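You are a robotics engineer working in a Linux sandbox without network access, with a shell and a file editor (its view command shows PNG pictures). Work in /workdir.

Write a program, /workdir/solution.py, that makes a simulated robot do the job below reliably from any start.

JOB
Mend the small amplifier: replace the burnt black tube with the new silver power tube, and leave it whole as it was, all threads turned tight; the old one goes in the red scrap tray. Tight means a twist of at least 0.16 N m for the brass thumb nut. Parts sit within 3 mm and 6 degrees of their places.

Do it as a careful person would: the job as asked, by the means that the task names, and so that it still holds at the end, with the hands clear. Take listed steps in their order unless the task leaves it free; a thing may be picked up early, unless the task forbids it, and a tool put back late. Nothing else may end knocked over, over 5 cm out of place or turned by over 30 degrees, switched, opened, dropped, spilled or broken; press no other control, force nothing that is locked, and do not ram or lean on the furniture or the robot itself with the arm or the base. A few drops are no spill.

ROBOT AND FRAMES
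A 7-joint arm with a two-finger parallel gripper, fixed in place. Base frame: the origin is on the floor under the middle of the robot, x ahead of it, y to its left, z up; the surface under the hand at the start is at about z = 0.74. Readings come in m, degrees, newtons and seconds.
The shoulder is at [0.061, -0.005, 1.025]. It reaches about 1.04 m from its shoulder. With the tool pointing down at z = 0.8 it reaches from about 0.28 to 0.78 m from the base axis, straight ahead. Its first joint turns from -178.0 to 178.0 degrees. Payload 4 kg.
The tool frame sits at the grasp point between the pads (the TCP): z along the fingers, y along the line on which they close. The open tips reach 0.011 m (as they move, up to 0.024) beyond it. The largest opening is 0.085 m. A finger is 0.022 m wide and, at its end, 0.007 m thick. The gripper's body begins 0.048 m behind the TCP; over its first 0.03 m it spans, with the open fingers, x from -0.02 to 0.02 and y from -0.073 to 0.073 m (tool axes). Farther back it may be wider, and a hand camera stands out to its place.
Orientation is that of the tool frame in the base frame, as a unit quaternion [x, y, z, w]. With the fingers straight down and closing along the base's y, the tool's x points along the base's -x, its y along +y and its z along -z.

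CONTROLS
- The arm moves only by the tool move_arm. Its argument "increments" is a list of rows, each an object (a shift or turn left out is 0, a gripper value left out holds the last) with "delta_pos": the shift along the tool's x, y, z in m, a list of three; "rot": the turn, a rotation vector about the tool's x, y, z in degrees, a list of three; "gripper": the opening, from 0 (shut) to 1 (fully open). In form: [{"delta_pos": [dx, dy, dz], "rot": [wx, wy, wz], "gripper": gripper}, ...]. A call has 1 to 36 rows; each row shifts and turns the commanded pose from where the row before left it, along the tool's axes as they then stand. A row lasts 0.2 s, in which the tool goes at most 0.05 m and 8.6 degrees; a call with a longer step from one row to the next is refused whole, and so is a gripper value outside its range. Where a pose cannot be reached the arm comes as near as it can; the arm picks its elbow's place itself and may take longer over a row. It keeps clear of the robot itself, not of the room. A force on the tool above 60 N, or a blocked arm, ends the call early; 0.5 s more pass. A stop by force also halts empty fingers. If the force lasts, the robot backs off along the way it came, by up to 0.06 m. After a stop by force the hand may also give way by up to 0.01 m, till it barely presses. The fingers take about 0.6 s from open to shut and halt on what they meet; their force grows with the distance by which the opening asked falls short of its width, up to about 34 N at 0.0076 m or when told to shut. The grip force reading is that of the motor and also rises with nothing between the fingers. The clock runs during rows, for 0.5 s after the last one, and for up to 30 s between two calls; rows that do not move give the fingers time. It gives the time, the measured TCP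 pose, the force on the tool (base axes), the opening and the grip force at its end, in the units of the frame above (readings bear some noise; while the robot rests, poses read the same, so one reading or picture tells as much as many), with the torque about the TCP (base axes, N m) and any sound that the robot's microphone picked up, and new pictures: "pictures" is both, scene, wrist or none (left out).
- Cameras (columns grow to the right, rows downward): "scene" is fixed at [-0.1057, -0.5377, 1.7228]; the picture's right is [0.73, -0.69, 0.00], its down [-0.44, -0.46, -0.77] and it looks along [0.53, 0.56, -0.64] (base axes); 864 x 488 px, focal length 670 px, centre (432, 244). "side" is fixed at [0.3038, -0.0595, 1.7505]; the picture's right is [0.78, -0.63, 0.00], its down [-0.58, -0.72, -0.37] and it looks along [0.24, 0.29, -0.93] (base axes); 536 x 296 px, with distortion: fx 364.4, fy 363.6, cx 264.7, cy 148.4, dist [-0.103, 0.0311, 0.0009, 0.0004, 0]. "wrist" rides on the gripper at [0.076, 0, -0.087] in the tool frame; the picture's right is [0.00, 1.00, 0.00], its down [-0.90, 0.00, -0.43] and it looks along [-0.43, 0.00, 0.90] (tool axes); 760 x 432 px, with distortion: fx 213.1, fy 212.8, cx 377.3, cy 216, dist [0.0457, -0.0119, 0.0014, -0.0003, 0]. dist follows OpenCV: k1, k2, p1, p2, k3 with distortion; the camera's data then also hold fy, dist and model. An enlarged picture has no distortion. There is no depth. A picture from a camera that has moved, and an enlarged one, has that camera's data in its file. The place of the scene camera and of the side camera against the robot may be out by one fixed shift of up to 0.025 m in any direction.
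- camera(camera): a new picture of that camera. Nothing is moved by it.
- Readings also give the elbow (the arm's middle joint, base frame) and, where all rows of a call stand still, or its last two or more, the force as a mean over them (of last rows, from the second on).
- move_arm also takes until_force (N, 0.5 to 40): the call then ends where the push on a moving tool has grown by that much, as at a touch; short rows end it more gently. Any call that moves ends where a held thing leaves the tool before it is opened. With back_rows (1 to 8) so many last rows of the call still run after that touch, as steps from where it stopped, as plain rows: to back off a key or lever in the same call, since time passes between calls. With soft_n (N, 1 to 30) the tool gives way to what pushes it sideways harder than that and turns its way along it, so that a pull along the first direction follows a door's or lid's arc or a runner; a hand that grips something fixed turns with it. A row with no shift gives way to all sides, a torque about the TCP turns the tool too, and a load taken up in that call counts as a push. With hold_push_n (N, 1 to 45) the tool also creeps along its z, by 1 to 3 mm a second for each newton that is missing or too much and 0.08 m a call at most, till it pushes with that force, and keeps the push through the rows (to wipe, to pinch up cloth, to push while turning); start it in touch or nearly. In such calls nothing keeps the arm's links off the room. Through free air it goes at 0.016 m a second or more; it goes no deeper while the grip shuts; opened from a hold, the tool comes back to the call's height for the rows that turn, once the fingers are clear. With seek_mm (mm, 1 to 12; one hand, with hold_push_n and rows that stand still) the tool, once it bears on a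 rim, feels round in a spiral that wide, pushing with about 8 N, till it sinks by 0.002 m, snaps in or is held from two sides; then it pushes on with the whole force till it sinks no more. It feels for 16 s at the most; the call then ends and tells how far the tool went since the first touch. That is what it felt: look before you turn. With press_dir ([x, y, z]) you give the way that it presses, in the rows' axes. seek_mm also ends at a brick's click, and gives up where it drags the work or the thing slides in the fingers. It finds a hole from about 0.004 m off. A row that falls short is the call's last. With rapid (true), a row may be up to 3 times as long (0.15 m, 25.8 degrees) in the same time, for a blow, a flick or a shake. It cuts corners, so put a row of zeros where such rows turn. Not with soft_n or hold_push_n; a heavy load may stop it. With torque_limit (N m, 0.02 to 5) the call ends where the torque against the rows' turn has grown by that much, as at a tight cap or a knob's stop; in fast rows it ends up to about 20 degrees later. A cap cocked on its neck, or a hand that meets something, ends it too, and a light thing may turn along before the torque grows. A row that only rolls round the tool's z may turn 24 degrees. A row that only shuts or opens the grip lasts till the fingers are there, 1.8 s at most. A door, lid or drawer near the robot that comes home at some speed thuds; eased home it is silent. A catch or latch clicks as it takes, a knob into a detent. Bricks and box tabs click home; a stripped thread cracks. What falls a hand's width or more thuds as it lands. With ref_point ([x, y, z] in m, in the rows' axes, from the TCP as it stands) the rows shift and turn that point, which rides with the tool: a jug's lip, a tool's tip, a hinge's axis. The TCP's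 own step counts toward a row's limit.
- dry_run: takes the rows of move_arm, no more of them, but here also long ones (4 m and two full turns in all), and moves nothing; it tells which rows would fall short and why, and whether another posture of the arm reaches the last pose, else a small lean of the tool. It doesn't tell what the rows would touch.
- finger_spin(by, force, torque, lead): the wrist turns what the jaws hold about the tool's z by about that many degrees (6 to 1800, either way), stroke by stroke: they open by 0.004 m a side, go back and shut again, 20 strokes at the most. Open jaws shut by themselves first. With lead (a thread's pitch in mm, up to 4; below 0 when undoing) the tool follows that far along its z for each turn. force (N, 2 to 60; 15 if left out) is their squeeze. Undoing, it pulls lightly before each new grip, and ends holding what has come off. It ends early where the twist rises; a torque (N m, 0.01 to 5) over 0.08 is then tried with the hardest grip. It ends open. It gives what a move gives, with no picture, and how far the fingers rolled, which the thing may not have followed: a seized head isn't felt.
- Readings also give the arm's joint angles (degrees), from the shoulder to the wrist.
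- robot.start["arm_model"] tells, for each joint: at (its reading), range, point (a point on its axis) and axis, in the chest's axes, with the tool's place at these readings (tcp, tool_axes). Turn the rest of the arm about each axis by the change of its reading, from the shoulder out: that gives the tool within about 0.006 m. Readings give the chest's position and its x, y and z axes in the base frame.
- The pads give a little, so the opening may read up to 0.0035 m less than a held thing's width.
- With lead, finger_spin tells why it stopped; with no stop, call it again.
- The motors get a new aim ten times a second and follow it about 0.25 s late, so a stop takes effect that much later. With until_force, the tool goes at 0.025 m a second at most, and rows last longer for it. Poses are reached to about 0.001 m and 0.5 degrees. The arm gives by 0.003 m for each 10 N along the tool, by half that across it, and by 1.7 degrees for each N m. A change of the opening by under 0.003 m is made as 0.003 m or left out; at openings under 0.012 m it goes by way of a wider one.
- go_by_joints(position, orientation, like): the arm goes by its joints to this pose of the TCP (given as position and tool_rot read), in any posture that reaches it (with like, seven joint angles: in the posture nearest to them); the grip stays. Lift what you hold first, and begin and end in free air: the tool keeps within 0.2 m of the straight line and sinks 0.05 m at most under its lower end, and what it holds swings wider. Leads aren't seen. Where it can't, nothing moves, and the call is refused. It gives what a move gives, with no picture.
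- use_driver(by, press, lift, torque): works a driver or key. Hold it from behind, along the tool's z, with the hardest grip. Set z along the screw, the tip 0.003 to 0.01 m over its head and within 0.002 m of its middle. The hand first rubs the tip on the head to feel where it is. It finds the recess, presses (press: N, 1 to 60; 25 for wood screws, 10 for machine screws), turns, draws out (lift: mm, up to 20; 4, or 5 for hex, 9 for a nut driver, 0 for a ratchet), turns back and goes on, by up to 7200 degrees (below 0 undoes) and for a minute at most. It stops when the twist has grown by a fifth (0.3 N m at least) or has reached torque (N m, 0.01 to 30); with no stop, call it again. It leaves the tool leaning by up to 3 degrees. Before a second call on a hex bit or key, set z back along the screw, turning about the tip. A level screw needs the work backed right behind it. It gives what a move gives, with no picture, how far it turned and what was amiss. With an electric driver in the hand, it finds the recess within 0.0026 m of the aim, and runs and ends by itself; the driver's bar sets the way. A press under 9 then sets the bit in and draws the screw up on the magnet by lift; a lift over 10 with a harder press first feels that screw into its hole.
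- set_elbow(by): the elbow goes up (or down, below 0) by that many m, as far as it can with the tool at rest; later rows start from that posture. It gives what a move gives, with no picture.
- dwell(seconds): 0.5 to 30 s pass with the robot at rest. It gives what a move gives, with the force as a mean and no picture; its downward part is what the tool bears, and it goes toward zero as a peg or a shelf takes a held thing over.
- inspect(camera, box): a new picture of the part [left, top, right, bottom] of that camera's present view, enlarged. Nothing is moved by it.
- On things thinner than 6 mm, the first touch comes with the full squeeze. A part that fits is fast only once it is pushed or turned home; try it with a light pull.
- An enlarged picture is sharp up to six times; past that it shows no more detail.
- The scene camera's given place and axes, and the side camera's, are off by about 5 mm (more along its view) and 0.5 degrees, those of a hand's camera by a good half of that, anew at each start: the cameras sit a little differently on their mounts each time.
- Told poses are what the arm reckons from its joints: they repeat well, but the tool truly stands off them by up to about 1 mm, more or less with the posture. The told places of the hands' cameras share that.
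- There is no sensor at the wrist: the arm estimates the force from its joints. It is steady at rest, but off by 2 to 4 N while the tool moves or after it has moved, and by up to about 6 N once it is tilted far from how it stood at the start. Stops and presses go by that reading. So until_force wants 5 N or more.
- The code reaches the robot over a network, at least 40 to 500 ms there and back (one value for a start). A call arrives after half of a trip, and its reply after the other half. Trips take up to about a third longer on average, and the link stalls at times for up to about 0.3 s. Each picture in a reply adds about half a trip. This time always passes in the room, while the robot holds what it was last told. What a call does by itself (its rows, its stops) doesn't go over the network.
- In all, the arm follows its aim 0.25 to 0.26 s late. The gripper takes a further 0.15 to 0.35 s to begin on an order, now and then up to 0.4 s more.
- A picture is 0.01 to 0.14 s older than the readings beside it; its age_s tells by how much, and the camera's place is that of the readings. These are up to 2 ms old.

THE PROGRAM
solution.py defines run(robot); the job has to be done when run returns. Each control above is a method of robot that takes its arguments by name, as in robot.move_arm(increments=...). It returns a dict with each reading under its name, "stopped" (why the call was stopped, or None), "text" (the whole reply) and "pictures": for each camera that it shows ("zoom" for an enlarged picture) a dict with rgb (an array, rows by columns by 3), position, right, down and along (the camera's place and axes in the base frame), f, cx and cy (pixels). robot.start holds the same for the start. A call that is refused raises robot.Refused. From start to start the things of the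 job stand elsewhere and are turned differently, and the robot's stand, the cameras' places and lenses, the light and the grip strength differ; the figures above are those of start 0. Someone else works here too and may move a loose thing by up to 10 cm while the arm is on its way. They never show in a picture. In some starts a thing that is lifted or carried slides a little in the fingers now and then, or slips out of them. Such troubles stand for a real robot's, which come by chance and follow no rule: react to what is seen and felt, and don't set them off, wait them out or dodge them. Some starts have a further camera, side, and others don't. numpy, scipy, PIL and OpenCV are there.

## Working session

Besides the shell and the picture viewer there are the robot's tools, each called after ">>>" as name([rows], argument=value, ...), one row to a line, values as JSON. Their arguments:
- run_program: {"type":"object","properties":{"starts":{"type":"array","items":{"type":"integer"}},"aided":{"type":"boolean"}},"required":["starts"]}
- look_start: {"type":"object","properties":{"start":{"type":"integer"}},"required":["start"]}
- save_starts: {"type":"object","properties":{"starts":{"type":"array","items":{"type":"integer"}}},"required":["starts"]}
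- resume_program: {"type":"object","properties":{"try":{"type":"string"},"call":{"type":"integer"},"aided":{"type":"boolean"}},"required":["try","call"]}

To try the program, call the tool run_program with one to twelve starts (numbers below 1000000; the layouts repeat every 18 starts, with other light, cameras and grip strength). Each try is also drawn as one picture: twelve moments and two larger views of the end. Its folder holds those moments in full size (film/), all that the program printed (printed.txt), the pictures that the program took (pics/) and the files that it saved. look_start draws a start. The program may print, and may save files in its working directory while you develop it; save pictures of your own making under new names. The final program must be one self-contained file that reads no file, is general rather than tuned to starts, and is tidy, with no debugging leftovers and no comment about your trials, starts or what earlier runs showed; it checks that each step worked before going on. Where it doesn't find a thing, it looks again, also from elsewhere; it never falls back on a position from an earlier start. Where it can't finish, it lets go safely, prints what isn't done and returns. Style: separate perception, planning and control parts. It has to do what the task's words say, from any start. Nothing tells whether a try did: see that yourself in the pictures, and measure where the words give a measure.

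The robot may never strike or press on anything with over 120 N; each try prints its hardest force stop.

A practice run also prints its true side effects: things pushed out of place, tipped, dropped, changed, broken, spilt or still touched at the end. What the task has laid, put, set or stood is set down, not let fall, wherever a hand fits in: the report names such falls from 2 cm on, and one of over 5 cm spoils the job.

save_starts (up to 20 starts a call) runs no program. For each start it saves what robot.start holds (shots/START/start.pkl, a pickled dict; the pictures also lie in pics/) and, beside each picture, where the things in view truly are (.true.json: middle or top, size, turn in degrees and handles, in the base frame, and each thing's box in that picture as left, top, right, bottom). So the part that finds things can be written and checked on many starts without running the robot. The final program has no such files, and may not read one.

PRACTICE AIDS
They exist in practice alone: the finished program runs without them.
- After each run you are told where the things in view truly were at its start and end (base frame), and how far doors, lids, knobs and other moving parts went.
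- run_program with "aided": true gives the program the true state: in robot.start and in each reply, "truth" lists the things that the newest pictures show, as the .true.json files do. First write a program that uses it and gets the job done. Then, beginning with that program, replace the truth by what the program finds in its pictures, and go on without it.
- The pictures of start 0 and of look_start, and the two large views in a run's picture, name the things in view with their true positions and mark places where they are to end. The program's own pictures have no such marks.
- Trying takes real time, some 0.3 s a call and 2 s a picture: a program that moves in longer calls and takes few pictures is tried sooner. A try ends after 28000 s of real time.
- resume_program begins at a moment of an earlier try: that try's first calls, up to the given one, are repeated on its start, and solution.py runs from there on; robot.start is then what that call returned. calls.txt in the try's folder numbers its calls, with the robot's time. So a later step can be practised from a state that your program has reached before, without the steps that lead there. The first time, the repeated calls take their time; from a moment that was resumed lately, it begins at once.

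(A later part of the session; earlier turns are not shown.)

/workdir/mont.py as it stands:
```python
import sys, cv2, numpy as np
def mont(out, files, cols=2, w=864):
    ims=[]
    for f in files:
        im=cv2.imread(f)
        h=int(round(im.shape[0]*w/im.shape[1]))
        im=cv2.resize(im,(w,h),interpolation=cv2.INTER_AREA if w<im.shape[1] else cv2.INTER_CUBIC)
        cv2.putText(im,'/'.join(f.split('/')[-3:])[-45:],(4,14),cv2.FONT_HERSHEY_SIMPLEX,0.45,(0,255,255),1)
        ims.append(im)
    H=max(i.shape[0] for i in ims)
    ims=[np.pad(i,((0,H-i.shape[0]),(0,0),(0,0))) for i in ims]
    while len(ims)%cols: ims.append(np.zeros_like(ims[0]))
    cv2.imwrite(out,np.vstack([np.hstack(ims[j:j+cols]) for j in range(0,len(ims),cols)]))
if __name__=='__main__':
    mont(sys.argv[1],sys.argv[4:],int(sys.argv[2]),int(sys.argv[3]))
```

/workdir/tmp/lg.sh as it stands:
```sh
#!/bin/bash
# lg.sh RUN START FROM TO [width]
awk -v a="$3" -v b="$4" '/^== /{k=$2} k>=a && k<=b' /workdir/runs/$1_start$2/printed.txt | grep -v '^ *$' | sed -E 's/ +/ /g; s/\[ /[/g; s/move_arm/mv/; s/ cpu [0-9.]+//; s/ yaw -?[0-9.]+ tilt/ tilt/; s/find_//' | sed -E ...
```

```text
                                                                                                                                                                                                                                                                                                                                                                                                                                                                                                                                                                                                                                                                                                                                                                                                                                                                                                                                                                                                                                                                                                                                                                                                                                                                          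                                                                                                                                                                                                                                                                                                                                                                                                                                                                                                                                                                                                                                                                                                                                                                                                                                                                                                                                                                                                                                             
SUMMARY ['9:the hand has no room around the silver tube', '9:the hand has no room around the silver tube', '9:the hand has no room around the silver tube', '9:the hand has no room around the silver tube', 'GAVE UP'] ['moved power tube@134'] t 416.4 calls 183 burnt -1

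start 4: the program ran to its end; ended at 905 s after 432 calls; force stops 0; side effects: none; picture: runs/011_start4/film.png
truly, at the start (base frame, m): tube cage middle [0.536, -0.43, 0.843], turned -135.0 degrees; silver power tube middle [0.441, -0.352, 0.763], turned -123.0 degrees; brass thumb nut middle [0.577, -0.389, 0.895], turned -135.0 degrees; brass thumb nut middle [0.495, -0.471, 0.895], turned -135.0 degrees; scrap top [0.349, -0.581, 0.751], turned 29.0 degrees
truly, at the end (base frame, m): tube cage middle [0.535, -0.429, 0.843], turned -136.0 degrees; silver power tube middle [0.517, -0.448, 0.84], turned -119.0 degrees; brass thumb nut middle [0.654, -0.334, 0.759], turned -137.0 degrees; brass thumb nut middle [0.494, -0.47, 0.895], turned 59.0 degrees; burnt black tube middle [0.354, -0.588, 0.767], turned -58.0 degrees; scrap top [0.349, -0.581, 0.751], turned 29.0 degrees; red scrap tray middle [0.349, -0.581, 0.762], turned 29.0 degrees; amplifier chassis middle [0.551, -0.445, 0.823], turned -135.0 degrees; blue job board middle [0.521, -0.43, 0.75], turned -135.0 degrees; wooden care kit middle [0.211, -0.706, 0.755], turned -135.0 degrees; amplifier leaflet middle [0.72, -0.628, 0.873], turned -135.0 degrees; purple polishing cloth middle [0.406, -0.86, 0.761], its own corners [[0.341, -0.831, 0.741], [0.352, -0.941, 0.742], [0.448, -0.914, 0.764], [0.401, -0.768, 0.741]], 18% lying open
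                                                                                                                                                                                                                                                                                                                                                                                                                                                                                                                                                                                                                                                                                                                                                                                                                                                                                                                                                                                                                                                                                                                                                                                                                                                                                                                                                                                                                                                                                                                                                                                                                                                                                                                                                                                                                                                                                                                                                                                                                                                                                                                                                                                              
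SUMMARY ['3:the arm was stopped: stopped in row 14: the held thing left the tool; ', '13:the arm was stopped: stopped in row 5: the held thing left the tool; t', '13:the hand has no room around the left nut', '13:the hand has no room around the left nut', '13:the hand has no room around the left nut', 'GAVE UP'] ['moved power tube@148', 'slide right nut@364'] t 905.0 calls 432 burnt -1

start 5: the program ran to its end; ended at 628 s after 288 calls; force stops 0; side effects: am tube1 is still touched; picture: runs/011_start5/film.png
truly, at the start (base frame, m): tube cage middle [0.43, 0.324, 0.843], turned -45.0 degrees; silver power tube middle [0.393, 0.205, 0.763], turned 48.0 degrees; brass thumb nut middle [0.389, 0.365, 0.895], turned -45.0 degrees; brass thumb nut middle [0.471, 0.283, 0.895], turned -45.0 degrees; scrap top [0.588, 0.189, 0.751], turned -169.0 degrees; fret wax bottle middle [0.147, 0.465, 0.766], turned -45.0 degrees; fretboard oil bottle middle [0.2, 0.518, 0.78], turned -45.0 degrees; string cleaner bottle middle [0.249, 0.568, 0.782], turned -45.0 degrees
truly, at the end (base frame, m): tube keeper bar middle [0.331, 0.495, 0.751], turned -135.0 degrees; tube cage middle [0.217, 0.354, 0.793], turned -45.0 degrees; silver power tube middle [0.412, 0.343, 0.84], turned -45.0 degrees; silver power tube middle [0.448, 0.306, 0.85], turned -74.0 degrees; brass thumb nut middle [0.331, 0.438, 0.753], turned -30.0 degrees; brass thumb nut middle [0.289, 0.396, 0.753], turned -18.0 degrees; burnt black tube middle [0.587, 0.187, 0.766], turned -93.0 degrees; scrap top [0.588, 0.191, 0.751], turned -169.0 degrees; amplifier chassis middle [0.446, 0.341, 0.823], turned -45.0 degrees; blue job board middle [0.43, 0.31, 0.75], turned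 -45.0 degrees; red scrap tray middle [0.588, 0.191, 0.762], turned -169.0 degrees; amplifier leaflet middle [0.627, 0.508, 0.873], turned -45.0 degrees; fretboard oil bottle middle [0.2, 0.518, 0.78], turned -45.0 degrees; string cleaner bottle middle [0.249, 0.568, 0.782], turned -45.0 degrees; fret wax bottle middle [0.147, 0.465, 0.766], turned -45.0 degrees; guitar polish bottle middle [0.302, 0.621, 0.79], turned -45.0 degrees
                                                                                                                                                                                                                                                                                                                                                                                                                                                                                                                                                                                                                                                                                                                                                                                                                                                                                                                                                                                                                                                                                                                                                                                                                                                                                                                                                                                                                                                                                                                                                                                                                                                                                                                                                                                                                                                                                                                                                                                                                                           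                                                                                                                                                                                                                                                                                                                            
SUMMARY ['9:the silver tube did not go home', '9:the silver tube did not go home', '9:the silver tube did not go home', '9:the silver tube did not go home', 'GAVE UP'] ['moved power tube@134'] t 627.4 calls 288 burnt -1

start 7: the program ran to its end; ended at 811 s after 391 calls; force stops 0; side effects: none; picture: runs/011_start7/film.png
truly, at the start (base frame, m): tube cage middle [0.583, -0.125, 0.843], turned -90.0 degrees; silver power tube middle [0.468, -0.174, 0.763], turned 153.0 degrees; brass thumb nut middle [0.583, -0.067, 0.895], turned -90.0 degrees; brass thumb nut middle [0.583, -0.183, 0.895], turned -90.0 degrees; scrap top [0.587, -0.298, 0.751], turned 0.0 degrees; fret wax bottle middle [0.483, 0.175, 0.766], turned -90.0 degrees; amplifier chassis middle [0.605, -0.125, 0.823], turned -90.0 degrees; fretboard oil bottle middle [0.558, 0.175, 0.78], turned -90.0 degrees; blue job board middle [0.573, -0.135, 0.75], turned -90.0 degrees
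truly, at the end (base frame, m): tube cage middle [0.582, -0.125, 0.843], turned -90.0 degrees; silver power tube middle [0.581, -0.151, 0.84], turned -118.0 degrees; brass thumb nut middle [0.582, -0.067, 0.895], turned -79.0 degrees; brass thumb nut middle [0.581, -0.183, 0.895], turned 105.0 degrees; burnt black tube middle [0.585, -0.296, 0.767], turned 99.0 degrees; scrap top [0.586, -0.298, 0.751], turned 0.0 degrees; amplifier chassis middle [0.604, -0.125, 0.823], turned -90.0 degrees; blue job board middle [0.572, -0.135, 0.75], turned -90.0 degrees; red scrap tray middle [0.586, -0.298, 0.762], turned 0.0 degrees; fretboard oil bottle middle [0.558, 0.175, 0.78], turned -90.0 degrees; fret wax bottle middle [0.483, 0.175, 0.766], turned -90.0 degrees; amplifier leaflet middle [0.853, -0.135, 0.873], turned -90.0 degrees; string cleaner bottle middle [0.628, 0.175, 0.782], turned -90.0 degrees
                                                                                                                                                                                                                                                                                                                                                                                                                                                                                                                                                                                                                                                                                                                                                                                                                                                                                                                                                                                                                                                                                                                                                                                                                                                                                                                                                                                                                                                                                                                                          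                                                                                                                                                                                                                                                                                                                                                                                                                                                                                                                                                                                                                                                                                                                                                                                                                                                                                                                                                         
SUMMARY ['FINISHED'] ['moved power tube@135', 'slide right nut@281'] t 810.5 calls 391 burnt -1

start 26: the program ran to its end; ended at 392 s after 179 calls; force stops 0; side effects: am burnt is still touched; picture: runs/011_start26/film.png
truly, at the start (base frame, m): tube cage middle [0.583, -0.125, 0.843], turned -90.0 degrees; silver power tube middle [0.458, -0.285, 0.763], turned 28.0 degrees; brass thumb nut middle [0.583, -0.067, 0.895], turned -90.0 degrees; brass thumb nut middle [0.583, -0.183, 0.895], turned -90.0 degrees; scrap top [0.643, -0.335, 0.751], turned -90.0 degrees; fret wax bottle middle [0.483, 0.175, 0.766], turned -90.0 degrees
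truly, at the end (base frame, m): tube keeper bar middle [0.454, -0.115, 0.751], turned -90.0 degrees; tube cage middle [0.455, 0.045, 0.793], turned -90.0 degrees; silver power tube middle [0.583, -0.1, 0.84], turned -90.0 degrees; silver power tube middle [0.456, -0.28, 0.763], turned 113.0 degrees; brass thumb nut middle [0.594, 0.024, 0.753], turned -59.0 degrees; brass thumb nut middle [0.533, 0.028, 0.753], turned -52.0 degrees; burnt black tube middle [0.646, -0.331, 0.766], turned 7.0 degrees; scrap top [0.643, -0.336, 0.751], turned -90.0 degrees; red scrap tray middle [0.643, -0.336, 0.762], turned -90.0 degrees; amplifier chassis middle [0.606, -0.126, 0.823], turned -90.0 degrees; blue job board middle [0.573, -0.136, 0.75], turned -90.0 degrees; wooden care kit middle [0.548, -0.55, 0.755], turned -90.0 degrees; purple polishing cloth middle [0.795, -0.522, 0.761], its own corners [[0.728, -0.546, 0.741], [0.814, -0.617, 0.742], [0.863, -0.53, 0.764], [0.727, -0.46, 0.741]], 18% lying open; amplifier leaflet middle [0.853, -0.135, 0.873], turned -90.0 degrees
                                                                                                                                                                                                                                                                                                                                                                                                                                                                                                                                                                                                                                                                                                                                                                                                                                                                                                                                                                                                                                                                                                                                                                                                                                                                                                                                                              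                                                                                                                                                                                                                                                                                                                                                                                                                                                                                                                                                                                                                                                                                                                                                                                                                                                                                                                                  
SUMMARY ['9:the hand has no room around the silver tube', '9:the hand has no room around the silver tube', '9:the hand has no room around the silver tube', '9:the hand has no room around the silver tube', 'GAVE UP'] ['slide right nut@122', 'moved power tube@135'] t 392.4 calls 179 burnt -1

start 28: the program ran to its end; ended at 447 s after 184 calls; force stops 0; side effects: none; picture: runs/011_start28/film.png
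truly, at the start (base frame, m): tube cage middle [0.633, -0.025, 0.843], turned -90.0 degrees; silver power tube middle [0.525, -0.28, 0.763], turned -49.0 degrees; brass thumb nut middle [0.633, 0.033, 0.895], turned -90.0 degrees; brass thumb nut middle [0.633, -0.083, 0.895], turned -90.0 degrees; scrap top [0.483, -0.091, 0.751], turned 96.0 degrees; red scrap tray middle [0.483, -0.091, 0.762], turned 96.0 degrees
truly, at the end (base frame, m): tube keeper bar middle [0.663, -0.215, 0.751], turned -180.0 degrees; tube cage middle [0.504, 0.146, 0.793], turned -90.0 degrees; silver power tube middle [0.634, 0.001, 0.84], turned -90.0 degrees; silver power tube middle [0.491, -0.316, 0.759], turned 131.0 degrees; brass thumb nut middle [0.644, 0.128, 0.753], turned -78.0 degrees; brass thumb nut middle [0.584, 0.128, 0.753], turned -68.0 degrees; burnt black tube middle [0.493, -0.084, 0.767], turned 10.0 degrees; scrap top [0.484, -0.091, 0.751], turned 96.0 degrees; amplifier chassis middle [0.656, -0.025, 0.823], turned -90.0 degrees; blue job board middle [0.624, -0.035, 0.75], turned -90.0 degrees; red scrap tray middle [0.484, -0.091, 0.762], turned 96.0 degrees; amplifier leaflet middle [0.903, -0.035, 0.873], turned -90.0 degrees; fretboard oil bottle middle [0.608, 0.275, 0.78], turned -90.0 degrees; string cleaner bottle middle [0.678, 0.275, 0.782], turned -90.0 degrees; fret wax bottle middle [0.533, 0.275, 0.766], turned -90.0 degrees; guitar polish bottle middle [0.753, 0.275, 0.79], turned -90.0 degrees
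                                                                                                                                                                                                                                                                                                                                                                                                                                                                                                                                                                                                                                                                                                                                                                                                                                                                                                                                                                                                                                                                                                                                                                                                                                                                                                                                                                                                                                                                                                                                                                                                                                                                                                                                                                                                                                                                                                                                                                                                                                                                                                                                                                                                                                                                                                
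SUMMARY ['9:the hand has no room around the silver tube', '9:the hand has no room around the silver tube', '9:the hand has no room around the silver tube', '9:the hand has no room around the silver tube', 'GAVE UP'] ['moved power tube@65', 'moved power tube@135'] t 447.3 calls 184 burnt -1

start 29: the program ran to its end; ended at 563 s after 203 calls; force stops 0; side effects: none; picture: runs/011_start29/film.png
truly, at the start (base frame, m): tube cage middle [0.359, -0.465, 0.843], turned -135.0 degrees; silver power tube middle [0.108, -0.56, 0.763], turned -99.0 degrees; brass thumb nut middle [0.4, -0.424, 0.895], turned -135.0 degrees; brass thumb nut middle [0.318, -0.506, 0.895], turned -135.0 degrees; scrap top [0.241, -0.612, 0.751], turned -46.0 degrees; fret wax bottle middle [0.501, -0.182, 0.766], turned -135.0 degrees; fretboard oil bottle middle [0.554, -0.235, 0.78], turned -135.0 degrees; amplifier chassis middle [0.375, -0.481, 0.823], turned -135.0 degrees
truly, at the end (base frame, m): tube keeper bar middle [0.231, -0.338, 0.757], turned -135.0 degrees; tube cage middle [0.389, -0.253, 0.793], turned -135.0 degrees; silver power tube middle [0.378, -0.447, 0.84], turned -135.0 degrees; silver power tube middle [0.103, -0.56, 0.763], turned 176.0 degrees; brass thumb nut middle [0.474, -0.366, 0.753], turned -112.0 degrees; brass thumb nut middle [0.431, -0.324, 0.753], turned -101.0 degrees; burnt black tube middle [0.341, -0.484, 0.84], turned -135.0 degrees; scrap top [0.241, -0.612, 0.751], turned -46.0 degrees; blue job board middle [0.345, -0.466, 0.75], turned -135.0 degrees; amplifier chassis middle [0.376, -0.482, 0.823], turned -135.0 degrees; red scrap tray middle [0.241, -0.612, 0.762], turned -46.0 degrees; fret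 wax bottle middle [0.501, -0.182, 0.766], turned -135.0 degrees; fretboard oil bottle middle [0.554, -0.235, 0.78], turned -135.0 degrees; string cleaner bottle middle [0.603, -0.285, 0.782], turned -135.0 degrees; guitar polish bottle middle [0.656, -0.338, 0.79], turned -135.0 degrees
                                                                                                                                                                                                                                                                                                                                                                                                                                                                                                                                                                                                                                                                                                                                                                                                                                                                                                                                                                                                                                                                                                                                                                                                                                                                                                                                                                                                                                                                                                                                                                                                                                                                                                                                                                                                                                                                                                                                                                                                                                                                                                                                                                                               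                                                                                               
SUMMARY ['6:the arm was stopped: stopped in row 5: the held thing left the tool; t', '6:the fingers did not close on the keeper bar', '6:the keeper bar does not stay in one place', '6:the keeper bar does not stay in one place', 'GAVE UP'] ['moved power tube@135'] t 562.4 calls 203 burnt None

start 30: the program ran to its end; ended at 579 s after 285 calls; force stops 0; side effects: am tube1 is still touched; picture: runs/011_start30/film.png
truly, at the start (base frame, m): tube cage middle [0.533, -0.025, 0.843], turned -90.0 degrees; silver power tube middle [0.388, -0.213, 0.762], turned 124.0 degrees; brass thumb nut middle [0.533, 0.033, 0.895], turned -90.0 degrees; brass thumb nut middle [0.533, -0.083, 0.895], turned -90.0 degrees; scrap top [0.502, -0.243, 0.752], turned -136.0 degrees; amplifier chassis middle [0.555, -0.025, 0.823], turned -90.0 degrees
truly, at the end (base frame, m): tube keeper bar middle [0.404, -0.014, 0.751], turned -90.0 degrees; tube cage middle [0.405, 0.146, 0.793], turned -90.0 degrees; silver power tube middle [0.534, 0.001, 0.84], turned -90.0 degrees; silver power tube middle [0.534, -0.05, 0.85], turned -106.0 degrees; brass thumb nut middle [0.546, 0.125, 0.753], turned -94.0 degrees; brass thumb nut middle [0.484, 0.126, 0.753], turned -75.0 degrees; burnt black tube middle [0.518, -0.255, 0.767], turned -45.0 degrees; scrap top [0.503, -0.243, 0.752], turned -136.0 degrees; amplifier chassis middle [0.557, -0.025, 0.823], turned -90.0 degrees; blue job board middle [0.524, -0.035, 0.75], turned -90.0 degrees; red scrap tray middle [0.503, -0.243, 0.763], turned -136.0 degrees; amplifier leaflet middle [0.803, -0.035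, 0.873], turned -90.0 degrees; fretboard oil bottle middle [0.508, 0.275, 0.78], turned -90.0 degrees; string cleaner bottle middle [0.578, 0.275, 0.782], turned -90.0 degrees; fret wax bottle middle [0.433, 0.275, 0.766], turned -90.0 degrees; guitar polish bottle middle [0.653, 0.275, 0.79], turned -90.0 degrees
                                                                                                                                                                                                                                                                                                                                                                                                                                                                                                                                                                                                                                                                                                                                                                                                                                                                                                                                                                                                                                                                                                                                                                                                                                                                                                                                                                                                                                                                                                                                                                                                                                                                                                                                                                                                                                                                                                                                                                                                                                                                                                               
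SUMMARY ['4:the right nut did not come to rest in its place', '4:the arm was stopped: stopped in row 3: the held thing left the tool; t', '9:the silver tube did not go home', '9:the silver tube did not go home', '9:the silver tube did not go home', '9:the silver tube did not go home', 'GAVE UP'] ['slide right nut@137', 'slide right nut@138', 'slide right nut@138', 'moved power tube@153', 'slide silver tube@205', 'slide silver tube@222'] t 578.7 calls 285 burnt -1

start 31: the program ran to its end; ended at 442 s after 176 calls; force stops 0; side effects: am burnt is still touched; picture: runs/011_start31/film.png
truly, at the start (base frame, m): tube cage middle [0.465, -0.501, 0.843], turned -135.0 degrees; silver power tube middle [0.3, -0.529, 0.763], turned -60.0 degrees; brass thumb nut middle [0.506, -0.46, 0.895], turned -135.0 degrees; brass thumb nut middle [0.424, -0.542, 0.895], turned -135.0 degrees; scrap top [0.262, -0.666, 0.751], turned 133.0 degrees; fret wax bottle middle [0.607, -0.218, 0.766], turned -135.0 degrees; fretboard oil bottle middle [0.66, -0.271, 0.78], turned -135.0 degrees
truly, at the end (base frame, m): tube keeper bar middle [0.382, -0.401, 0.751], turned -135.0 degrees; tube cage middle [0.494, -0.288, 0.793], turned -135.0 degrees; silver power tube middle [0.484, -0.483, 0.84], turned -135.0 degrees; silver power tube middle [0.295, -0.533, 0.763], turned -145.0 degrees; brass thumb nut middle [0.578, -0.402, 0.753], turned -120.0 degrees; brass thumb nut middle [0.536, -0.359, 0.753], turned -106.0 degrees; burnt black tube middle [0.267, -0.671, 0.844], turned 12.0 degrees; scrap top [0.262, -0.667, 0.751], turned 133.0 degrees; red scrap tray middle [0.262, -0.667, 0.762], turned 133.0 degrees; wooden care kit middle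 [0.14, -0.776, 0.755], turned -135.0 degrees; blue job board middle [0.452, -0.501, 0.75], turned -135.0 degrees; amplifier chassis middle [0.482, -0.517, 0.823], turned -135.0 degrees; purple polishing cloth middle [0.335, -0.931, 0.761], its own corners [[0.271, -0.901, 0.741], [0.282, -1.012, 0.742], [0.377, -0.985, 0.764], [0.33, -0.839, 0.741]], 18% lying open; amplifier leaflet middle [0.649, -0.698, 0.873], turned -135.0 degrees
                                                                                                                                                                                                                                                                                                                                                                                                                                                                                                                                                                                                                                                                                                                                                                                                                                                                                                                                                                                                                                                                                                                                                                                                                                                                                                                                                                                                                                                                                                                                                                                                                                                                                                                                                                                                                                                                                                                                                                                                                                       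                                                                                                                                                                                                                                                                                        
SUMMARY ['8:the hand does not fit into the scrap tray', '8:the hand does not fit into the scrap tray', '8:the hand does not fit into the scrap tray', '8:the hand does not fit into the scrap tray', 'GAVE UP'] ['moved power tube@134'] t 442.1 calls 176 burnt -1

start 32: the program ran to its end; ended at 699 s after 294 calls; force stops 0; side effects: am tube1 is still touched; picture: runs/011_start32/film.png
truly, at the start (base frame, m): tube cage middle [0.501, -0.465, 0.843], turned -135.0 degrees; silver power tube middle [0.265, -0.477, 0.762], turned -4.0 degrees; brass thumb nut middle [0.542, -0.424, 0.895], turned -135.0 degrees; brass thumb nut middle [0.46, -0.506, 0.895], turned -135.0 degrees; scrap top [0.336, -0.63, 0.751], turned -125.0 degrees; fret wax bottle middle [0.642, -0.182, 0.766], turned -135.0 degrees; fretboard oil bottle middle [0.695, -0.235, 0.78], turned -135.0 degrees
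truly, at the end (base frame, m): tube keeper bar middle [0.416, -0.367, 0.751], turned -135.0 degrees; tube cage middle [0.53, -0.253, 0.793], turned -135.0 degrees; silver power tube middle [0.519, -0.447, 0.84], turned -135.0 degrees; silver power tube middle [0.483, -0.484, 0.85], turned -126.0 degrees; brass thumb nut middle [0.615, -0.366, 0.753], turned -119.0 degrees; brass thumb nut middle [0.573, -0.323, 0.753], turned -111.0 degrees; burnt black tube middle [0.339, -0.626, 0.766], turned -28.0 degrees; scrap top [0.336, -0.63, 0.751], turned -125.0 degrees; amplifier chassis middle [0.516, -0.482, 0.823], turned -135.0 degrees; blue job board middle [0.486, -0.466, 0.75], turned -135.0 degrees; red scrap tray middle [0.336, -0.63, 0.762], turned -125.0 degrees; amplifier leaflet middle [0.684, -0.663, 0.873], turned -135.0 degrees; fretboard oil bottle middle [0.695, -0.235, 0.78], turned -135.0 degrees; string cleaner bottle middle [0.745, -0.285, 0.782], turned -135.0 degrees; fret wax bottle middle [0.642, -0.182, 0.766], turned -135.0 degrees; guitar polish bottle middle [0.798, -0.338, 0.79], turned -135.0 degrees
                                                                                                                                                                                                                                                                                                                                                                                                                                                                                                                                                                                                                                                                                                                                                                                                                                                                                                                                                                                                                                                                                                                                                                                                                                                                                                   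                                                                                                                                                                                                                                                                                                                                                                                                                                                                                                                                                                                                                                                                             
SUMMARY ['9:the silver tube did not go home', '9:the silver tube did not go home', '9:the silver tube did not go home', '9:the silver tube did not go home', 'GAVE UP'] ['moved power tube@134', 'slide silver tube@192', 'slide silver tube@203', 'slide silver tube@203', 'slide silver tube@205', 'slide silver tube@205', 'slide silver tube@214', 'slide silver tube@214', 'slide silver tube@216', 'slide silver tube@216', 'slide silver tube@221', 'slide silver tube@221', 'slide silver tube@223', 'slide silver tube@223', 'slide silver tube@239', 'slide silver tube@239'] t 698.9 calls 294 burnt -1
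```

```bash
cd /workdir; f(){ tmp/lg.sh "$@" | sed -E 's/ Tz=[-0-9.]+ j=\[[^]]*\]//'; }; echo START1; f 011 1 6 6 200 | head -44; grep -h "held thing left" runs/011_start1/printed.txt | head -2 | cut -c1-400
```

```text
START1
== 6 take off the keeper bar (after call 140)
 [141] mv 18 t=345 p=[-0.1 -0.4 192.3] h=-90.1 l=0.3 w=50.4 F=[1.8 0.8 -1.5] 
 <142> near keeper bar s=1.18 [-0.7 0.3 136. ] yaw -90.1 el 0.0 moved [-0.3 -0.7 0. 0. 0. -0.1] TRUE d=[-0.2 1.4 0.2] tilt 0
 [143] mv 1 t=346 p=[-0.9 0.3 187.5] h=-90.1 l=-0.3 w=50.4 F=[2.1 2.6 -2.7] 
 [144] mv 1 t=347 p=[-0.7 0.3 185.4] h=-90.1 l=-0.4 w=50.4 F=[2.6 2.4 -1.9] 
 [145] mv 7 {9} t=349 p=[-0.7 0.3 152.6] h=-90.2 l=-0.3 w=50.4 F=[3. 1.7 -2.2] 
 [146] mv 1 t=350 p=[-0.5 0.4 152.9] h=-90.1 l=-0.3 w=50.4 F=[3. 1.7 -2.2] 
 [147] mv 1 t=352 p=[-0.5 0.5 153. ] h=-90.1 l=-0.0 w=33.3 F=[3. 1.4 -1.2] 
 [148] mv 6 {18} t=354 p=[-0.5 0.9 182.1] h=-90.1 l=-0.0 w=33.3 F=[3.5 0.8 -0.3] 
 <149> in_fingers keeper bar s=1.32 [-0.9 -0.2 165.2] yaw -90.0 el -0.3 moved [1.1 -0.5 0. 0. -0. 0. ] TRUE d=[-0.4 0.9 0.4] tilt 1
 [150] mv 14 t=359 p=[-68.3 5.6 183.8] h=-90.2 l=-0.3 w=0.0 F=[5.4 0.8 -0.8] STOP6
 TEXT stopped in row 6: the held thing left the tool; the commanded pose is now the measured one
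take off the keeper bar: the arm was stopped: stopped in row 6: the held thing left the tool; the commanded pose is now the measured one
 [151] dwell 0 t=360 p=[-68.3 5.6 183.8] h=-90.2 l=-0.2 w=0.0 F=[5.4 0.7 -1. ] 
 [152] mv 16 t=365 p=[-40.2 -10. 309.9] h=179.9 l=0.0 w=85.1 F=[2.2 0.1 0.4] 
 <153> around keeper bar s=1.45 [-108.1 4. 8. ] yaw 111.7 el 0.0 TRUE d=[0.6 0.4 0.2] tilt 180
 [154] mv 17 t=372 p=[-107.8 3.8 64.4] h=112.0 l=0.0 w=44.5 F=[3.6 0.9 -0.2] 
 <155> near keeper bar s=1.45 [-108.9 3.9 8. ] yaw 111.7 el 0.0 moved [0.2 0.8 0. 0. 0. -0. ] TRUE d=[-0.2 0.2 0.2] tilt 180
 [156] mv 1 t=373 p=[-108.7 3.8 59.5] h=111.6 l=0.0 w=44.0 F=[3. -0.1 -0.7] 
 [157] mv 1 t=374 p=[-108.7 3.6 57.6] h=111.6 l=0.0 w=44.0 F=[3.5 1.1 -1.3] 
 [158] mv 7 {9} t=376 p=[-109.3 4.2 24.9] h=111.6 l=0.0 w=44.0 F=[3.4 0.7 0.3] 
 [159] mv 1 t=377 p=[-109.1 4.1 25.4] h=111.6 l=0.0 w=44.0 F=[3.4 0.6 0.2] 
 [160] mv 1 t=378 p=[-108.9 4.1 25.4] h=111.6 l=0.0 w=33.6 F=[3.3 0.6 0.4] 
 [161] mv 2 {18} t=379 p=[-108.7 3.9 35.2] h=111.6 l=-0.0 w=33.6 F=[3.3 1.4 0.9] 
 <162> in_fingers keeper bar s=1.45 [-109.2 3.9 17.8] yaw 111.5 el 0.0 moved [0.5 0.5 0. 0. 0. -0.1] TRUE d=[0.2 1. 0. ] tilt 180
 [163] mv 27 t=385 p=[-118.4 6.8 89.4] h=178.6 l=0.1 w=0.0 F=[2.4 0.4 1.4] STOP13
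 TEXT stopped in row 13: the held thing left the tool; the commanded pose is now the measured one
take off the keeper bar: the arm was stopped: stopped in row 13: the held thing left the tool; the commanded pose is now the measured one
 [164] dwell 0 t=387 p=[-118.4 6.7 89.5] h=178.4 l=0.0 w=0.0 F=[2.6 1. 1.3] 
 [165] mv 13 t=391 p=[-40.3 -9.5 309.9] h=-180.0 l=0.3 w=85.1 F=[2.9 -0.3 0.2] 
 <166> around keeper bar s=1.05 [-127.7 38.4 8. ] yaw -5.4 el 0.0 TRUE d=[-9. 3.6 -14.8] tilt 166
take off the keeper bar: the hand has no room around the keeper bar
 [167] dwell 0 t=396 p=[-40.5 -9.5 310.1] h=-180.0 l=0.3 w=85.1 F=[2.9 -0.3 0.3] 
take off the keeper bar: the hand has no room around the keeper bar
 [168] dwell 0 t=398 p=[-40.5 -9.5 310.1] h=-180.0 l=0.3 w=85.1 F=[2.8 -0.3 0.5] 
SUMMARY ['6:the arm was stopped: stopped in row 6: the held thing left the tool; t', '6:the arm was stopped: stopped in row 13: the held thing left the tool; ', '6:the hand has no room around the keep
  [150] move_arm 14  t=359 p=[-68.3   5.6 183.8] h=-90.2 l=-0.3 w=0.0 F=[ 5.4  0.8 -0.8] Tz=0.06 j=[ 28  43 -17  66  12  72  88] STOP stopped in row 6: the held thing left the tool; the commanded pose is now the measured one HEARD thud
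      TEXT stopped in row 6: the held thing left the tool; the commanded pose is now the measured one
```

```bash
cd /workdir; f(){ tmp/lg.sh "$@" | sed -E 's/ Tz=[-0-9.]+ j=\[[^]]*\]//'; }; echo START4; f 011 4 3 3 170 | tail -22;  f 011 4 13 13 170 | head -30
```

```text
START4
 [67] mv 14 t=180 p=[10.1 149.6 45.4] h=-89.7 l=0.1 w=0.0 F=[0.2 0.3 0.1] STOP14
 TEXT stopped in row 14: the held thing left the tool; the commanded pose is now the measured one
take off the left nut: the arm was stopped: stopped in row 14: the held thing left the tool; the commanded pose is now the measured one
 [68] dwell 0 t=181 p=[10.1 149.6 45.5] h=-89.7 l=0.1 w=0.0 F=[0.2 0.3 0.2] 
 [69] mv 19 t=187 p=[-40.1 -10.6 309.7] h=-180.0 l=0.0 w=85.1 F=[0.3 -0.4 -0.1] 
 <70> around nut s=1.44 [9.2 149.3 12. ] yaw 45.2 el 0.0 TRUE d=[0.6 -0.8 -1.9] tilt 0
 [71] mv 19 t=193 p=[9.2 149. 65.2] h=-89.9 l=-0.3 w=39.5 F=[-0.7 1.1 -0.9] 
 <72> near nut s=0.84 [8. 149.2 12. ] yaw 45.2 el 0.0 moved [-0.9 0.8 0. 0. 0. 0. ] TRUE d=[-0.6 -0.9 -1.9] tilt 0
 [73] mv 1 t=194 p=[7.8 150.1 60.8] h=-89.9 l=-0.2 w=39.5 F=[-0.5 0.3 -0.4] 
 [74] mv 1 t=195 p=[8.2 148.3 59.2] h=-89.9 l=0.3 w=39.5 F=[-1.1 -0.1 -0.2] 
 [75] mv 7 {9} t=197 p=[8.1 148.9 26.4] h=-89.9 l=0.3 w=39.5 F=[-0.3 1.6 0.6] 
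 [76] mv 1 t=198 p=[8. 148.9 26.9] h=-89.9 l=0.3 w=39.5 F=[-0.3 1.6 0.5] 
 [77] mv 1 t=200 p=[8. 148.9 26.8] h=-89.9 l=0.3 w=23.2 F=[-0.2 1.3 0.6] 
 [78] mv 2 {18} t=201 p=[7.9 148.6 36.5] h=-89.9 l=0.3 w=23.2 F=[-0.1 2.2 -0.4] 
 <79> in_fingers nut s=1.33 [7.4 148.8 21.6] yaw -89.9 el -0.0 moved [0.1 -0.5 0. -0. -0. -0. ] TRUE d=[0.2 -1.3 -2.3] tilt 2
 <80> in_fingers nut s=1.34 [7.3 149. 21.6] yaw -89.9 el -0.0 moved [-0.1 -0.1 0. -0. -0. 0. ] TRUE d=[0.1 -1.2 -2.3] tilt 2
 [81] mv 3 t=203 p=[10.5 150.6 46.7] h=-89.9 l=0.2 w=23.2 F=[-0.1 1.6 -1.4] 
 <82> in_fingers nut s=1.31 [10.1 150.2 31.8] yaw -89.9 el 0.1 moved [0.8 0.3 0. -0. 0. -0. ] TRUE d=[0.1 -1.4 -2.1] tilt 2
 [83] mv 1 t=205 p=[11.1 150.6 43.7] h=-89.9 l=0.1 w=23.2 F=[0.7 1. -1.4] 
 [84] mv 3 {8} t=206 p=[10.7 150.6 33. ] h=-89.9 l=0.1 w=23.2 F=[-0.3 0.4 -1.5] 
 [85] mv 7 {5.5} t=208 p=[11.1 150.8 26.9] h=-89.9 l=0.1 w=23.2 F=[-0.5 0.4 0. ] STOP6
 [86] mv 1 t=210 p=[11.2 150.8 26.8] h=-89.9 l=0.1 w=37.2 F=[-0.4 0.3 -0.7] 
== 13 tighten the left nut (after call 413)
 [414] mv 27 t=874 p=[11.3 150.3 66. ] h=-90.1 l=-0.3 w=40.0 F=[0.1 0.1 -0.2] 
 [415] set_elbow 0 {'by': 0.3} t=876 p=[11.1 151.2 66.4] h=-90.1 l=-0.3 w=40.0 F=[0. 0.7 0.3] 
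 <416> near nut s=0.84 [9.8 151.7 12. ] yaw -89.8 el 0.0 moved [-0.8 0.1 0. 0. 0. 0. ] TRUE d=[-0.6 -1.4 -1.9] tilt 0
 [417] mv 1 t=878 p=[9.6 151.9 60.3] h=-89.5 l=0.3 w=40.0 F=[0. 0.2 0.2] 
 [418] mv 1 t=879 p=[9.6 151.7 58.6] h=-89.5 l=0.3 w=40.0 F=[0. 0.1 0.4] 
 [419] mv 7 {9} t=881 p=[10.2 151.2 26.3] h=-89.5 l=0.3 w=40.0 F=[0.8 1. -0.4] 
 [420] mv 1 t=882 p=[10.3 151.4 26.8] h=-90.0 l=-0.3 w=40.0 F=[1.2 1.1 -0.3] 
 [421] mv 1 t=883 p=[10.1 151.4 26.3] h=-90.0 l=-0.3 w=23.2 F=[1.3 1.6 -0.3] 
 [422] mv 2 {18} t=885 p=[9.1 151.1 34.5] h=-90.0 l=-0.2 w=23.2 F=[1.4 -0.2 -0.4] 
 <423> in_fingers nut s=1.25 [8.4 150.3 19.7] yaw -90.0 el -0.0 moved [1.1 -0.8 0. 0. -0. 0. ] TRUE d=[-0.7 -2.8 -3.2] tilt 0
 [424] mv 14 t=888 p=[9.1 151.3 128.6] h=-90.0 l=-0.3 w=0.0 F=[0.5 1.2 -0.3] STOP5
 TEXT stopped in row 5: the held thing left the tool; the commanded pose is now the measured one
tighten the left nut: the arm was stopped: stopped in row 5: the held thing left the tool; the commanded pose is now the measured one
 [425] dwell 0 t=889 p=[9.2 151.2 128.6] h=-90.0 l=-0.3 w=0.0 F=[0.8 1.3 -0.3] 
 [426] mv 17 t=894 p=[-40.4 -10.2 309.7] h=-179.9 l=0.0 w=85.1 F=[2.1 0.1 -0.4] 
 <427> around nut s=0.56 [11.3 151.6 12. ] yaw 45.5 el 0.0 TRUE d=[-4.1 -0.9 -7.9] tilt 90
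 [428] mv 14 t=898 p=[-80.4 -169.9 240.3] h=179.8 l=-0.0 w=85.1 F=[-0.4 1.1 0.2] 
 <429> around nut s=0.84 [-24.1 273.9 12. ] yaw 45.5 el 0.0 TRUE d=[-39.5 121.4 -7.9] tilt 90
tighten the left nut: the hand has no room around the left nut
 [430] dwell 0 t=901 p=[-80.4 -170. 240.7] h=179.7 l=-0.0 w=85.1 F=[-0.1 1.2 0. ] 
tighten the left nut: the hand has no room around the left nut
 [431] dwell 0 t=903 p=[-80.4 -170. 240.7] h=179.7 l=-0.0 w=85.1 F=[-0.3 1.4 0.1] 
tighten the left nut: the hand has no room around the left nut
 [432] dwell 0 t=905 p=[-80.5 -170. 240.7] h=179.7 l=-0.0 w=85.1 F=[-0.2 1.3 0. ] 
SUMMARY ['3:the arm was stopped: stopped in row 14: the held thing left the tool; ', '13:the arm was stopped: stopped in row 5: the held thing left the tool; t', '13:the 
```

```bash
cd /workdir; g(){ grep -v '^ *$' runs/011_start$1/printed.txt | grep -B$2 -A$3 '!!SLIDE' | sed -E 's/ +/ /g; s/ Tz=[-0-9.]+ j=\[[^]]*\]//; s/move_arm/mv/; s/ cpu.*//; s/STOP stopped in row ([0-9]+)/STOP\1/; s/.until_force.: //' | cut -c1-170; }; for s in 4 7 26; do echo START $s; g $s 3 1; done; echo START 30; g 30 3 2 | head -50
```

```text
START 4
 [361] mv 1 t=725 p=[-49.6 152. 26.5] h=90.4 l=0.0 w=40.3 F=[-0.1 1.1 -1.1] 
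 [362] mv 1 t=727 p=[-49.6 152. 26.5] h=90.4 l=0.0 w=23.5 F=[-0.4 1.1 -0.8] 
 [363] mv 2 {18} t=728 p=[-49.5 151.5 36.2] h=90.4 l=0.0 w=23.5 F=[ 0.9 0.3 -0.5] 
 !!SLIDE brass thumb nut [ 0.8 60.1 -10.1] now [-0.4 0.2 18.3] tilt 2 yaw -113.0
 <364> find_in_fingers nut s=1.32 [-49.9 152.4 21.7] yaw 90.4 el -0.0 moved [ 1.3 0.4 0. -0. 0. -0. ] TRUE d=[-0.2 0.5 -2.2] yaw -113.0 tilt 2
START 7
 [278] mv 1 t=542 p=[-49.8 149.9 26.7] h=90.0 l=0.2 w=40.3 F=[0.7 0.7 0.9] 
 [279] mv 1 t=543 p=[-49.7 149.9 26.6] h=90.5 l=0.2 w=23.6 F=[0.8 1.1 1.3] 
 [280] mv 2 {18} t=544 p=[-49.5 149.6 37.2] h=90.5 l=0.2 w=23.6 F=[ 0.2 1. -1.7] 
 !!SLIDE brass thumb nut [ 1.6 61. -10.1] now [ 0.5 1.2 20.6] tilt 0 yaw -52.0
 <281> find_in_fingers nut s=1.33 [-50.4 150.2 22.5] yaw 90.5 el -0.1 moved [ 0.8 0.9 0. 0. -0. 0. ] TRUE d=[ 0.4 1.2 -0.1] yaw -52.0 tilt 0
START 26
 <119> find_in_fingers nut s=1.36 [ -0. -60. 168.2] yaw -89.4 el -0.1 moved [ 1.3 0.4 0. 0. -0. 0. ] TRUE d=[ 0.6 -1.6 -2.3] yaw -54.0 tilt 0
 [120] set_elbow 0 {'by': 0.3} t=282 p=[ -0. -58.2 182.6] h=-89.4 l=0.1 w=23.6 F=[-0.2 -1.3 -1.1] 
 [121] mv 22 t=287 p=[-51.9 151. 46.4] h=-89.9 l=0.2 w=23.6 F=[-0.4 -1. 0.3] 
 !!SLIDE brass thumb nut [-0.8 0.2 6.7] now [-0.6 -0. 24.9] tilt 1 yaw -52.0
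 <122> find_in_fingers nut s=1.07 [-51.1 147.9 22.9] yaw -89.9 el 3.0 moved [ 1.9 0.4 -9. -0.1 -3.1 -0. ] TRUE d=[ 0.8 -2.9 -4.6] yaw -52.0 tilt 1
START 30
 [134] mv 1 t=318 p=[-50.4 150.3 26.1] h=-89.7 l=0.2 w=39.6 F=[0.6 0.2 0.3] 
 [135] mv 1 t=319 p=[-50.3 150.3 26.2] h=-89.7 l=0.2 w=23.2 F=[0.6 0.1 0.4] 
 [136] mv 2 {18} t=320 p=[-50.3 150.5 36.5] h=-89.7 l=0.2 w=23.2 F=[ 0.7 0.4 -1.5] 
 !!SLIDE brass thumb nut [ 0.9 -60. -10.2] now [-1. -1.6 20.4] tilt 1 yaw -75.0
 <137> find_in_fingers nut s=1.21 [-49.1 150.3 22.4] yaw -89.7 el -0.0 moved [0.3 1.1 0. 0. 0. 0. ] TRUE d=[2.6 0.7 0.3] yaw -75.0 tilt 1
 !!SLIDE brass thumb nut [-0.9 60. 10.2] now [-1.8 58.4 30.6] tilt 0 yaw -94.0
 !!SLIDE brass thumb nut [ 0.9 -60. -10.2] now [-1. -1.6 20.4] tilt 1 yaw -75.0
 <138> find_in_fingers nut s=1.23 [-49.2 150.5 22.4] yaw -89.7 el -0.0 moved [-0.2 -0.1 0. 0. 0. 0. ] TRUE d=[2.6 0.9 0.3] yaw -75.0 tilt 1
 [139] mv 3 t=323 p=[-51.1 149.3 46.1] h=-89.7 l=0.2 w=23.2 F=[ 1. -0.9 0.1] 
--
 [202] mv 2 {18} t=436 p=[-146. -191.9 38.5] h=39.2 l=0.0 w=28.1 F=[ 1.2 -0.4 0.6] 
 <203> find_in_fingers tube s=1.08 [-166.2 -207.9 25.4] yaw 38.4 el -0.0 moved [-0.3 0.3 0. -0. -0. -0.8] TRUE d=[ 1.8 -0.4 0.3] yaw 123.0 tilt 91
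 [204] mv 36 t=448 p=[ 90.6 -195.6 49.3] h=-89.2 l=-0.0 w=28.1 F=[ 0.1 -0.5 1.9] 
 !!SLIDE silver power tube [-1. -2.8 -0.2] now [-3.6 -1.5 13.2] tilt 91 yaw -4.0
 <205> find_in_fingers tube s=1.14 [ 92. -167.2 36.8] yaw -89.9 el -4.1 moved [-2.6 1.4 0.6 0. 4.1 0.1] TRUE d=[ 2.8 2.5 -1.4] yaw -4.0 tilt 91
 [206] mv 1 t=450 p=[ 88.5 -198.1 47.7] h=-89.3 l=-4.2 w=28.1 F=[-0.9 -0.5 0.9] 
--
 <219> find_in_fingers tube s=1.13 [ 91.9 -171.6 26.1] yaw -90.4 el 0.2 moved [-0.1 1.8 -0. 0. 0. -0.4] TRUE d=[2.5 0.1 1.1] yaw -6.0 tilt 92
 [220] mv 19 t=474 p=[ 45. -125. 141.7] h=167.4 l=0.0 w=28.1 F=[ 1. 0.2 -0.6] 
 [221] mv 18 t=478 p=[ 1.1 -38.5 218.5] h=90.1 l=-54.5 w=28.1 F=[-0.4 2.5 6.8] 
 !!SLIDE silver power tube [-0.7 2.2 -1.1] now [ 3.8 1.3 19.4] tilt 2 yaw -106.0
 <222> find_in_fingers tube s=0.76 [ 0.8 -29.7 173.6] yaw 62.7 el 88.4 moved [ 0.3 -1.5 4. -0. 1.1 -0.5] TRUE d=[ 1.5 -4.1 -1. ] yaw -106.0 tilt 2
 [223] mv 1 t=480 p=[ -0.4 -36.5 218.2] h=90.3 l=-56.1 w=28.1 F=[-0.3 3.6 6.1] 
```

```bash
cd /workdir; f(){ tmp/lg.sh "$@" | sed -E 's/ Tz=[-0-9.]+ j=\[[^]]*\]//'; }; echo START29; f 011 29 6 6 170 | sed -n 8,26p; ls runs/011_start1/pics | tail -4; python3 mont.py tmp/a.png 2 860 $(ls runs/011_start1/pics/*zoom.png | tail -1) $(ls runs/011_start4/pics/*zoom.png | tail -2) $(ls runs/011_start29/pics/*zoom.png | tail -2 | head -1)
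```

```text
START29
 [148] mv 1 t=387 p=[0.3 0.1 153.3] h=-90.0 l=-0.3 w=33.2 F=[0.9 -0.2 -0.5] 
 [149] mv 6 {18} t=389 p=[0.4 -0.2 182.3] h=-90.0 l=-0.2 w=33.2 F=[1.3 1.8 -1.2] 
 <150> in_fingers keeper bar s=1.32 [1.3 0.1 165.2] yaw -90.0 el 0.2 moved [-0.1 0.9 0. 0. 0. 0. ] TRUE d=[0.8 0.2 0.2] tilt 0
 [151] mv 14 t=394 p=[-46.9 3.4 192.3] h=-90.0 l=-0.3 w=5.3 F=[1.2 1. 0.9] STOP5
 TEXT stopped in row 5: the held thing left the tool; the commanded pose is now the measured one
take off the keeper bar: the arm was stopped: stopped in row 5: the held thing left the tool; the commanded pose is now the measured one
 [152] dwell 0 t=396 p=[-47. 3.4 192.4] h=-90.0 l=-0.3 w=0.0 F=[1.2 0.8 1. ] 
 [153] mv 16 t=401 p=[-40.6 -9.8 309.6] h=-179.9 l=0.4 w=84.7 F=[0.6 0.4 2.4] 
 <154> around keeper bar s=1.18 [-175.8 1. 8. ] yaw 93.0 el 0.0 TRUE d=[3.4 2. 1. ] tilt 166
 [155] mv 19 t=409 p=[-176.3 0.9 64.9] h=92.9 l=0.2 w=49.9 F=[1. -1.1 -1.1] 
 <156> near keeper bar s=1.20 [-178.4 -0.5 8. ] yaw 92.6 el 0.0 moved [-1.4 2.6 0. 0. 0. -0.4] TRUE d=[0.8 0.5 1. ] tilt 166
 [157] mv 1 t=411 p=[-178.5 -0.3 59.6] h=92.5 l=-0.0 w=49.9 F=[0.9 -0.7 0.3] 
 [158] mv 1 t=412 p=[-178.6 -0.1 57.5] h=92.5 l=0.1 w=49.9 F=[0.9 0.6 0.1] 
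 [159] mv 7 {9} t=415 p=[-178.7 -0.4 25.1] h=92.5 l=0.1 w=49.9 F=[0.5 -1.6 1.2] 
 [160] mv 1 t=416 p=[-178.4 -0.6 25.2] h=92.5 l=-0.2 w=49.9 F=[0.8 -0.1 0.3] 
 [161] mv 1 t=418 p=[-178.4 -0.7 31.4] h=92.3 l=-0.2 w=18.5 F=[-0.1 0.8 15.1] 
 [162] mv 1 t=420 p=[-178.2 -0.4 31.1] h=92.3 l=-0.2 w=45.1 F=[0.3 -1.7 -0.8] 
take off the keeper bar: the fingers did not close on the keeper bar
 [163] dwell 0 t=422 p=[-178.2 -0.6 31.1] h=92.3 l=-0.2 w=45.1 F=[0.3 -1.9 -0.8] 
198_zoom.json
198_zoom.png
202_zoom.json
202_zoom.png
```

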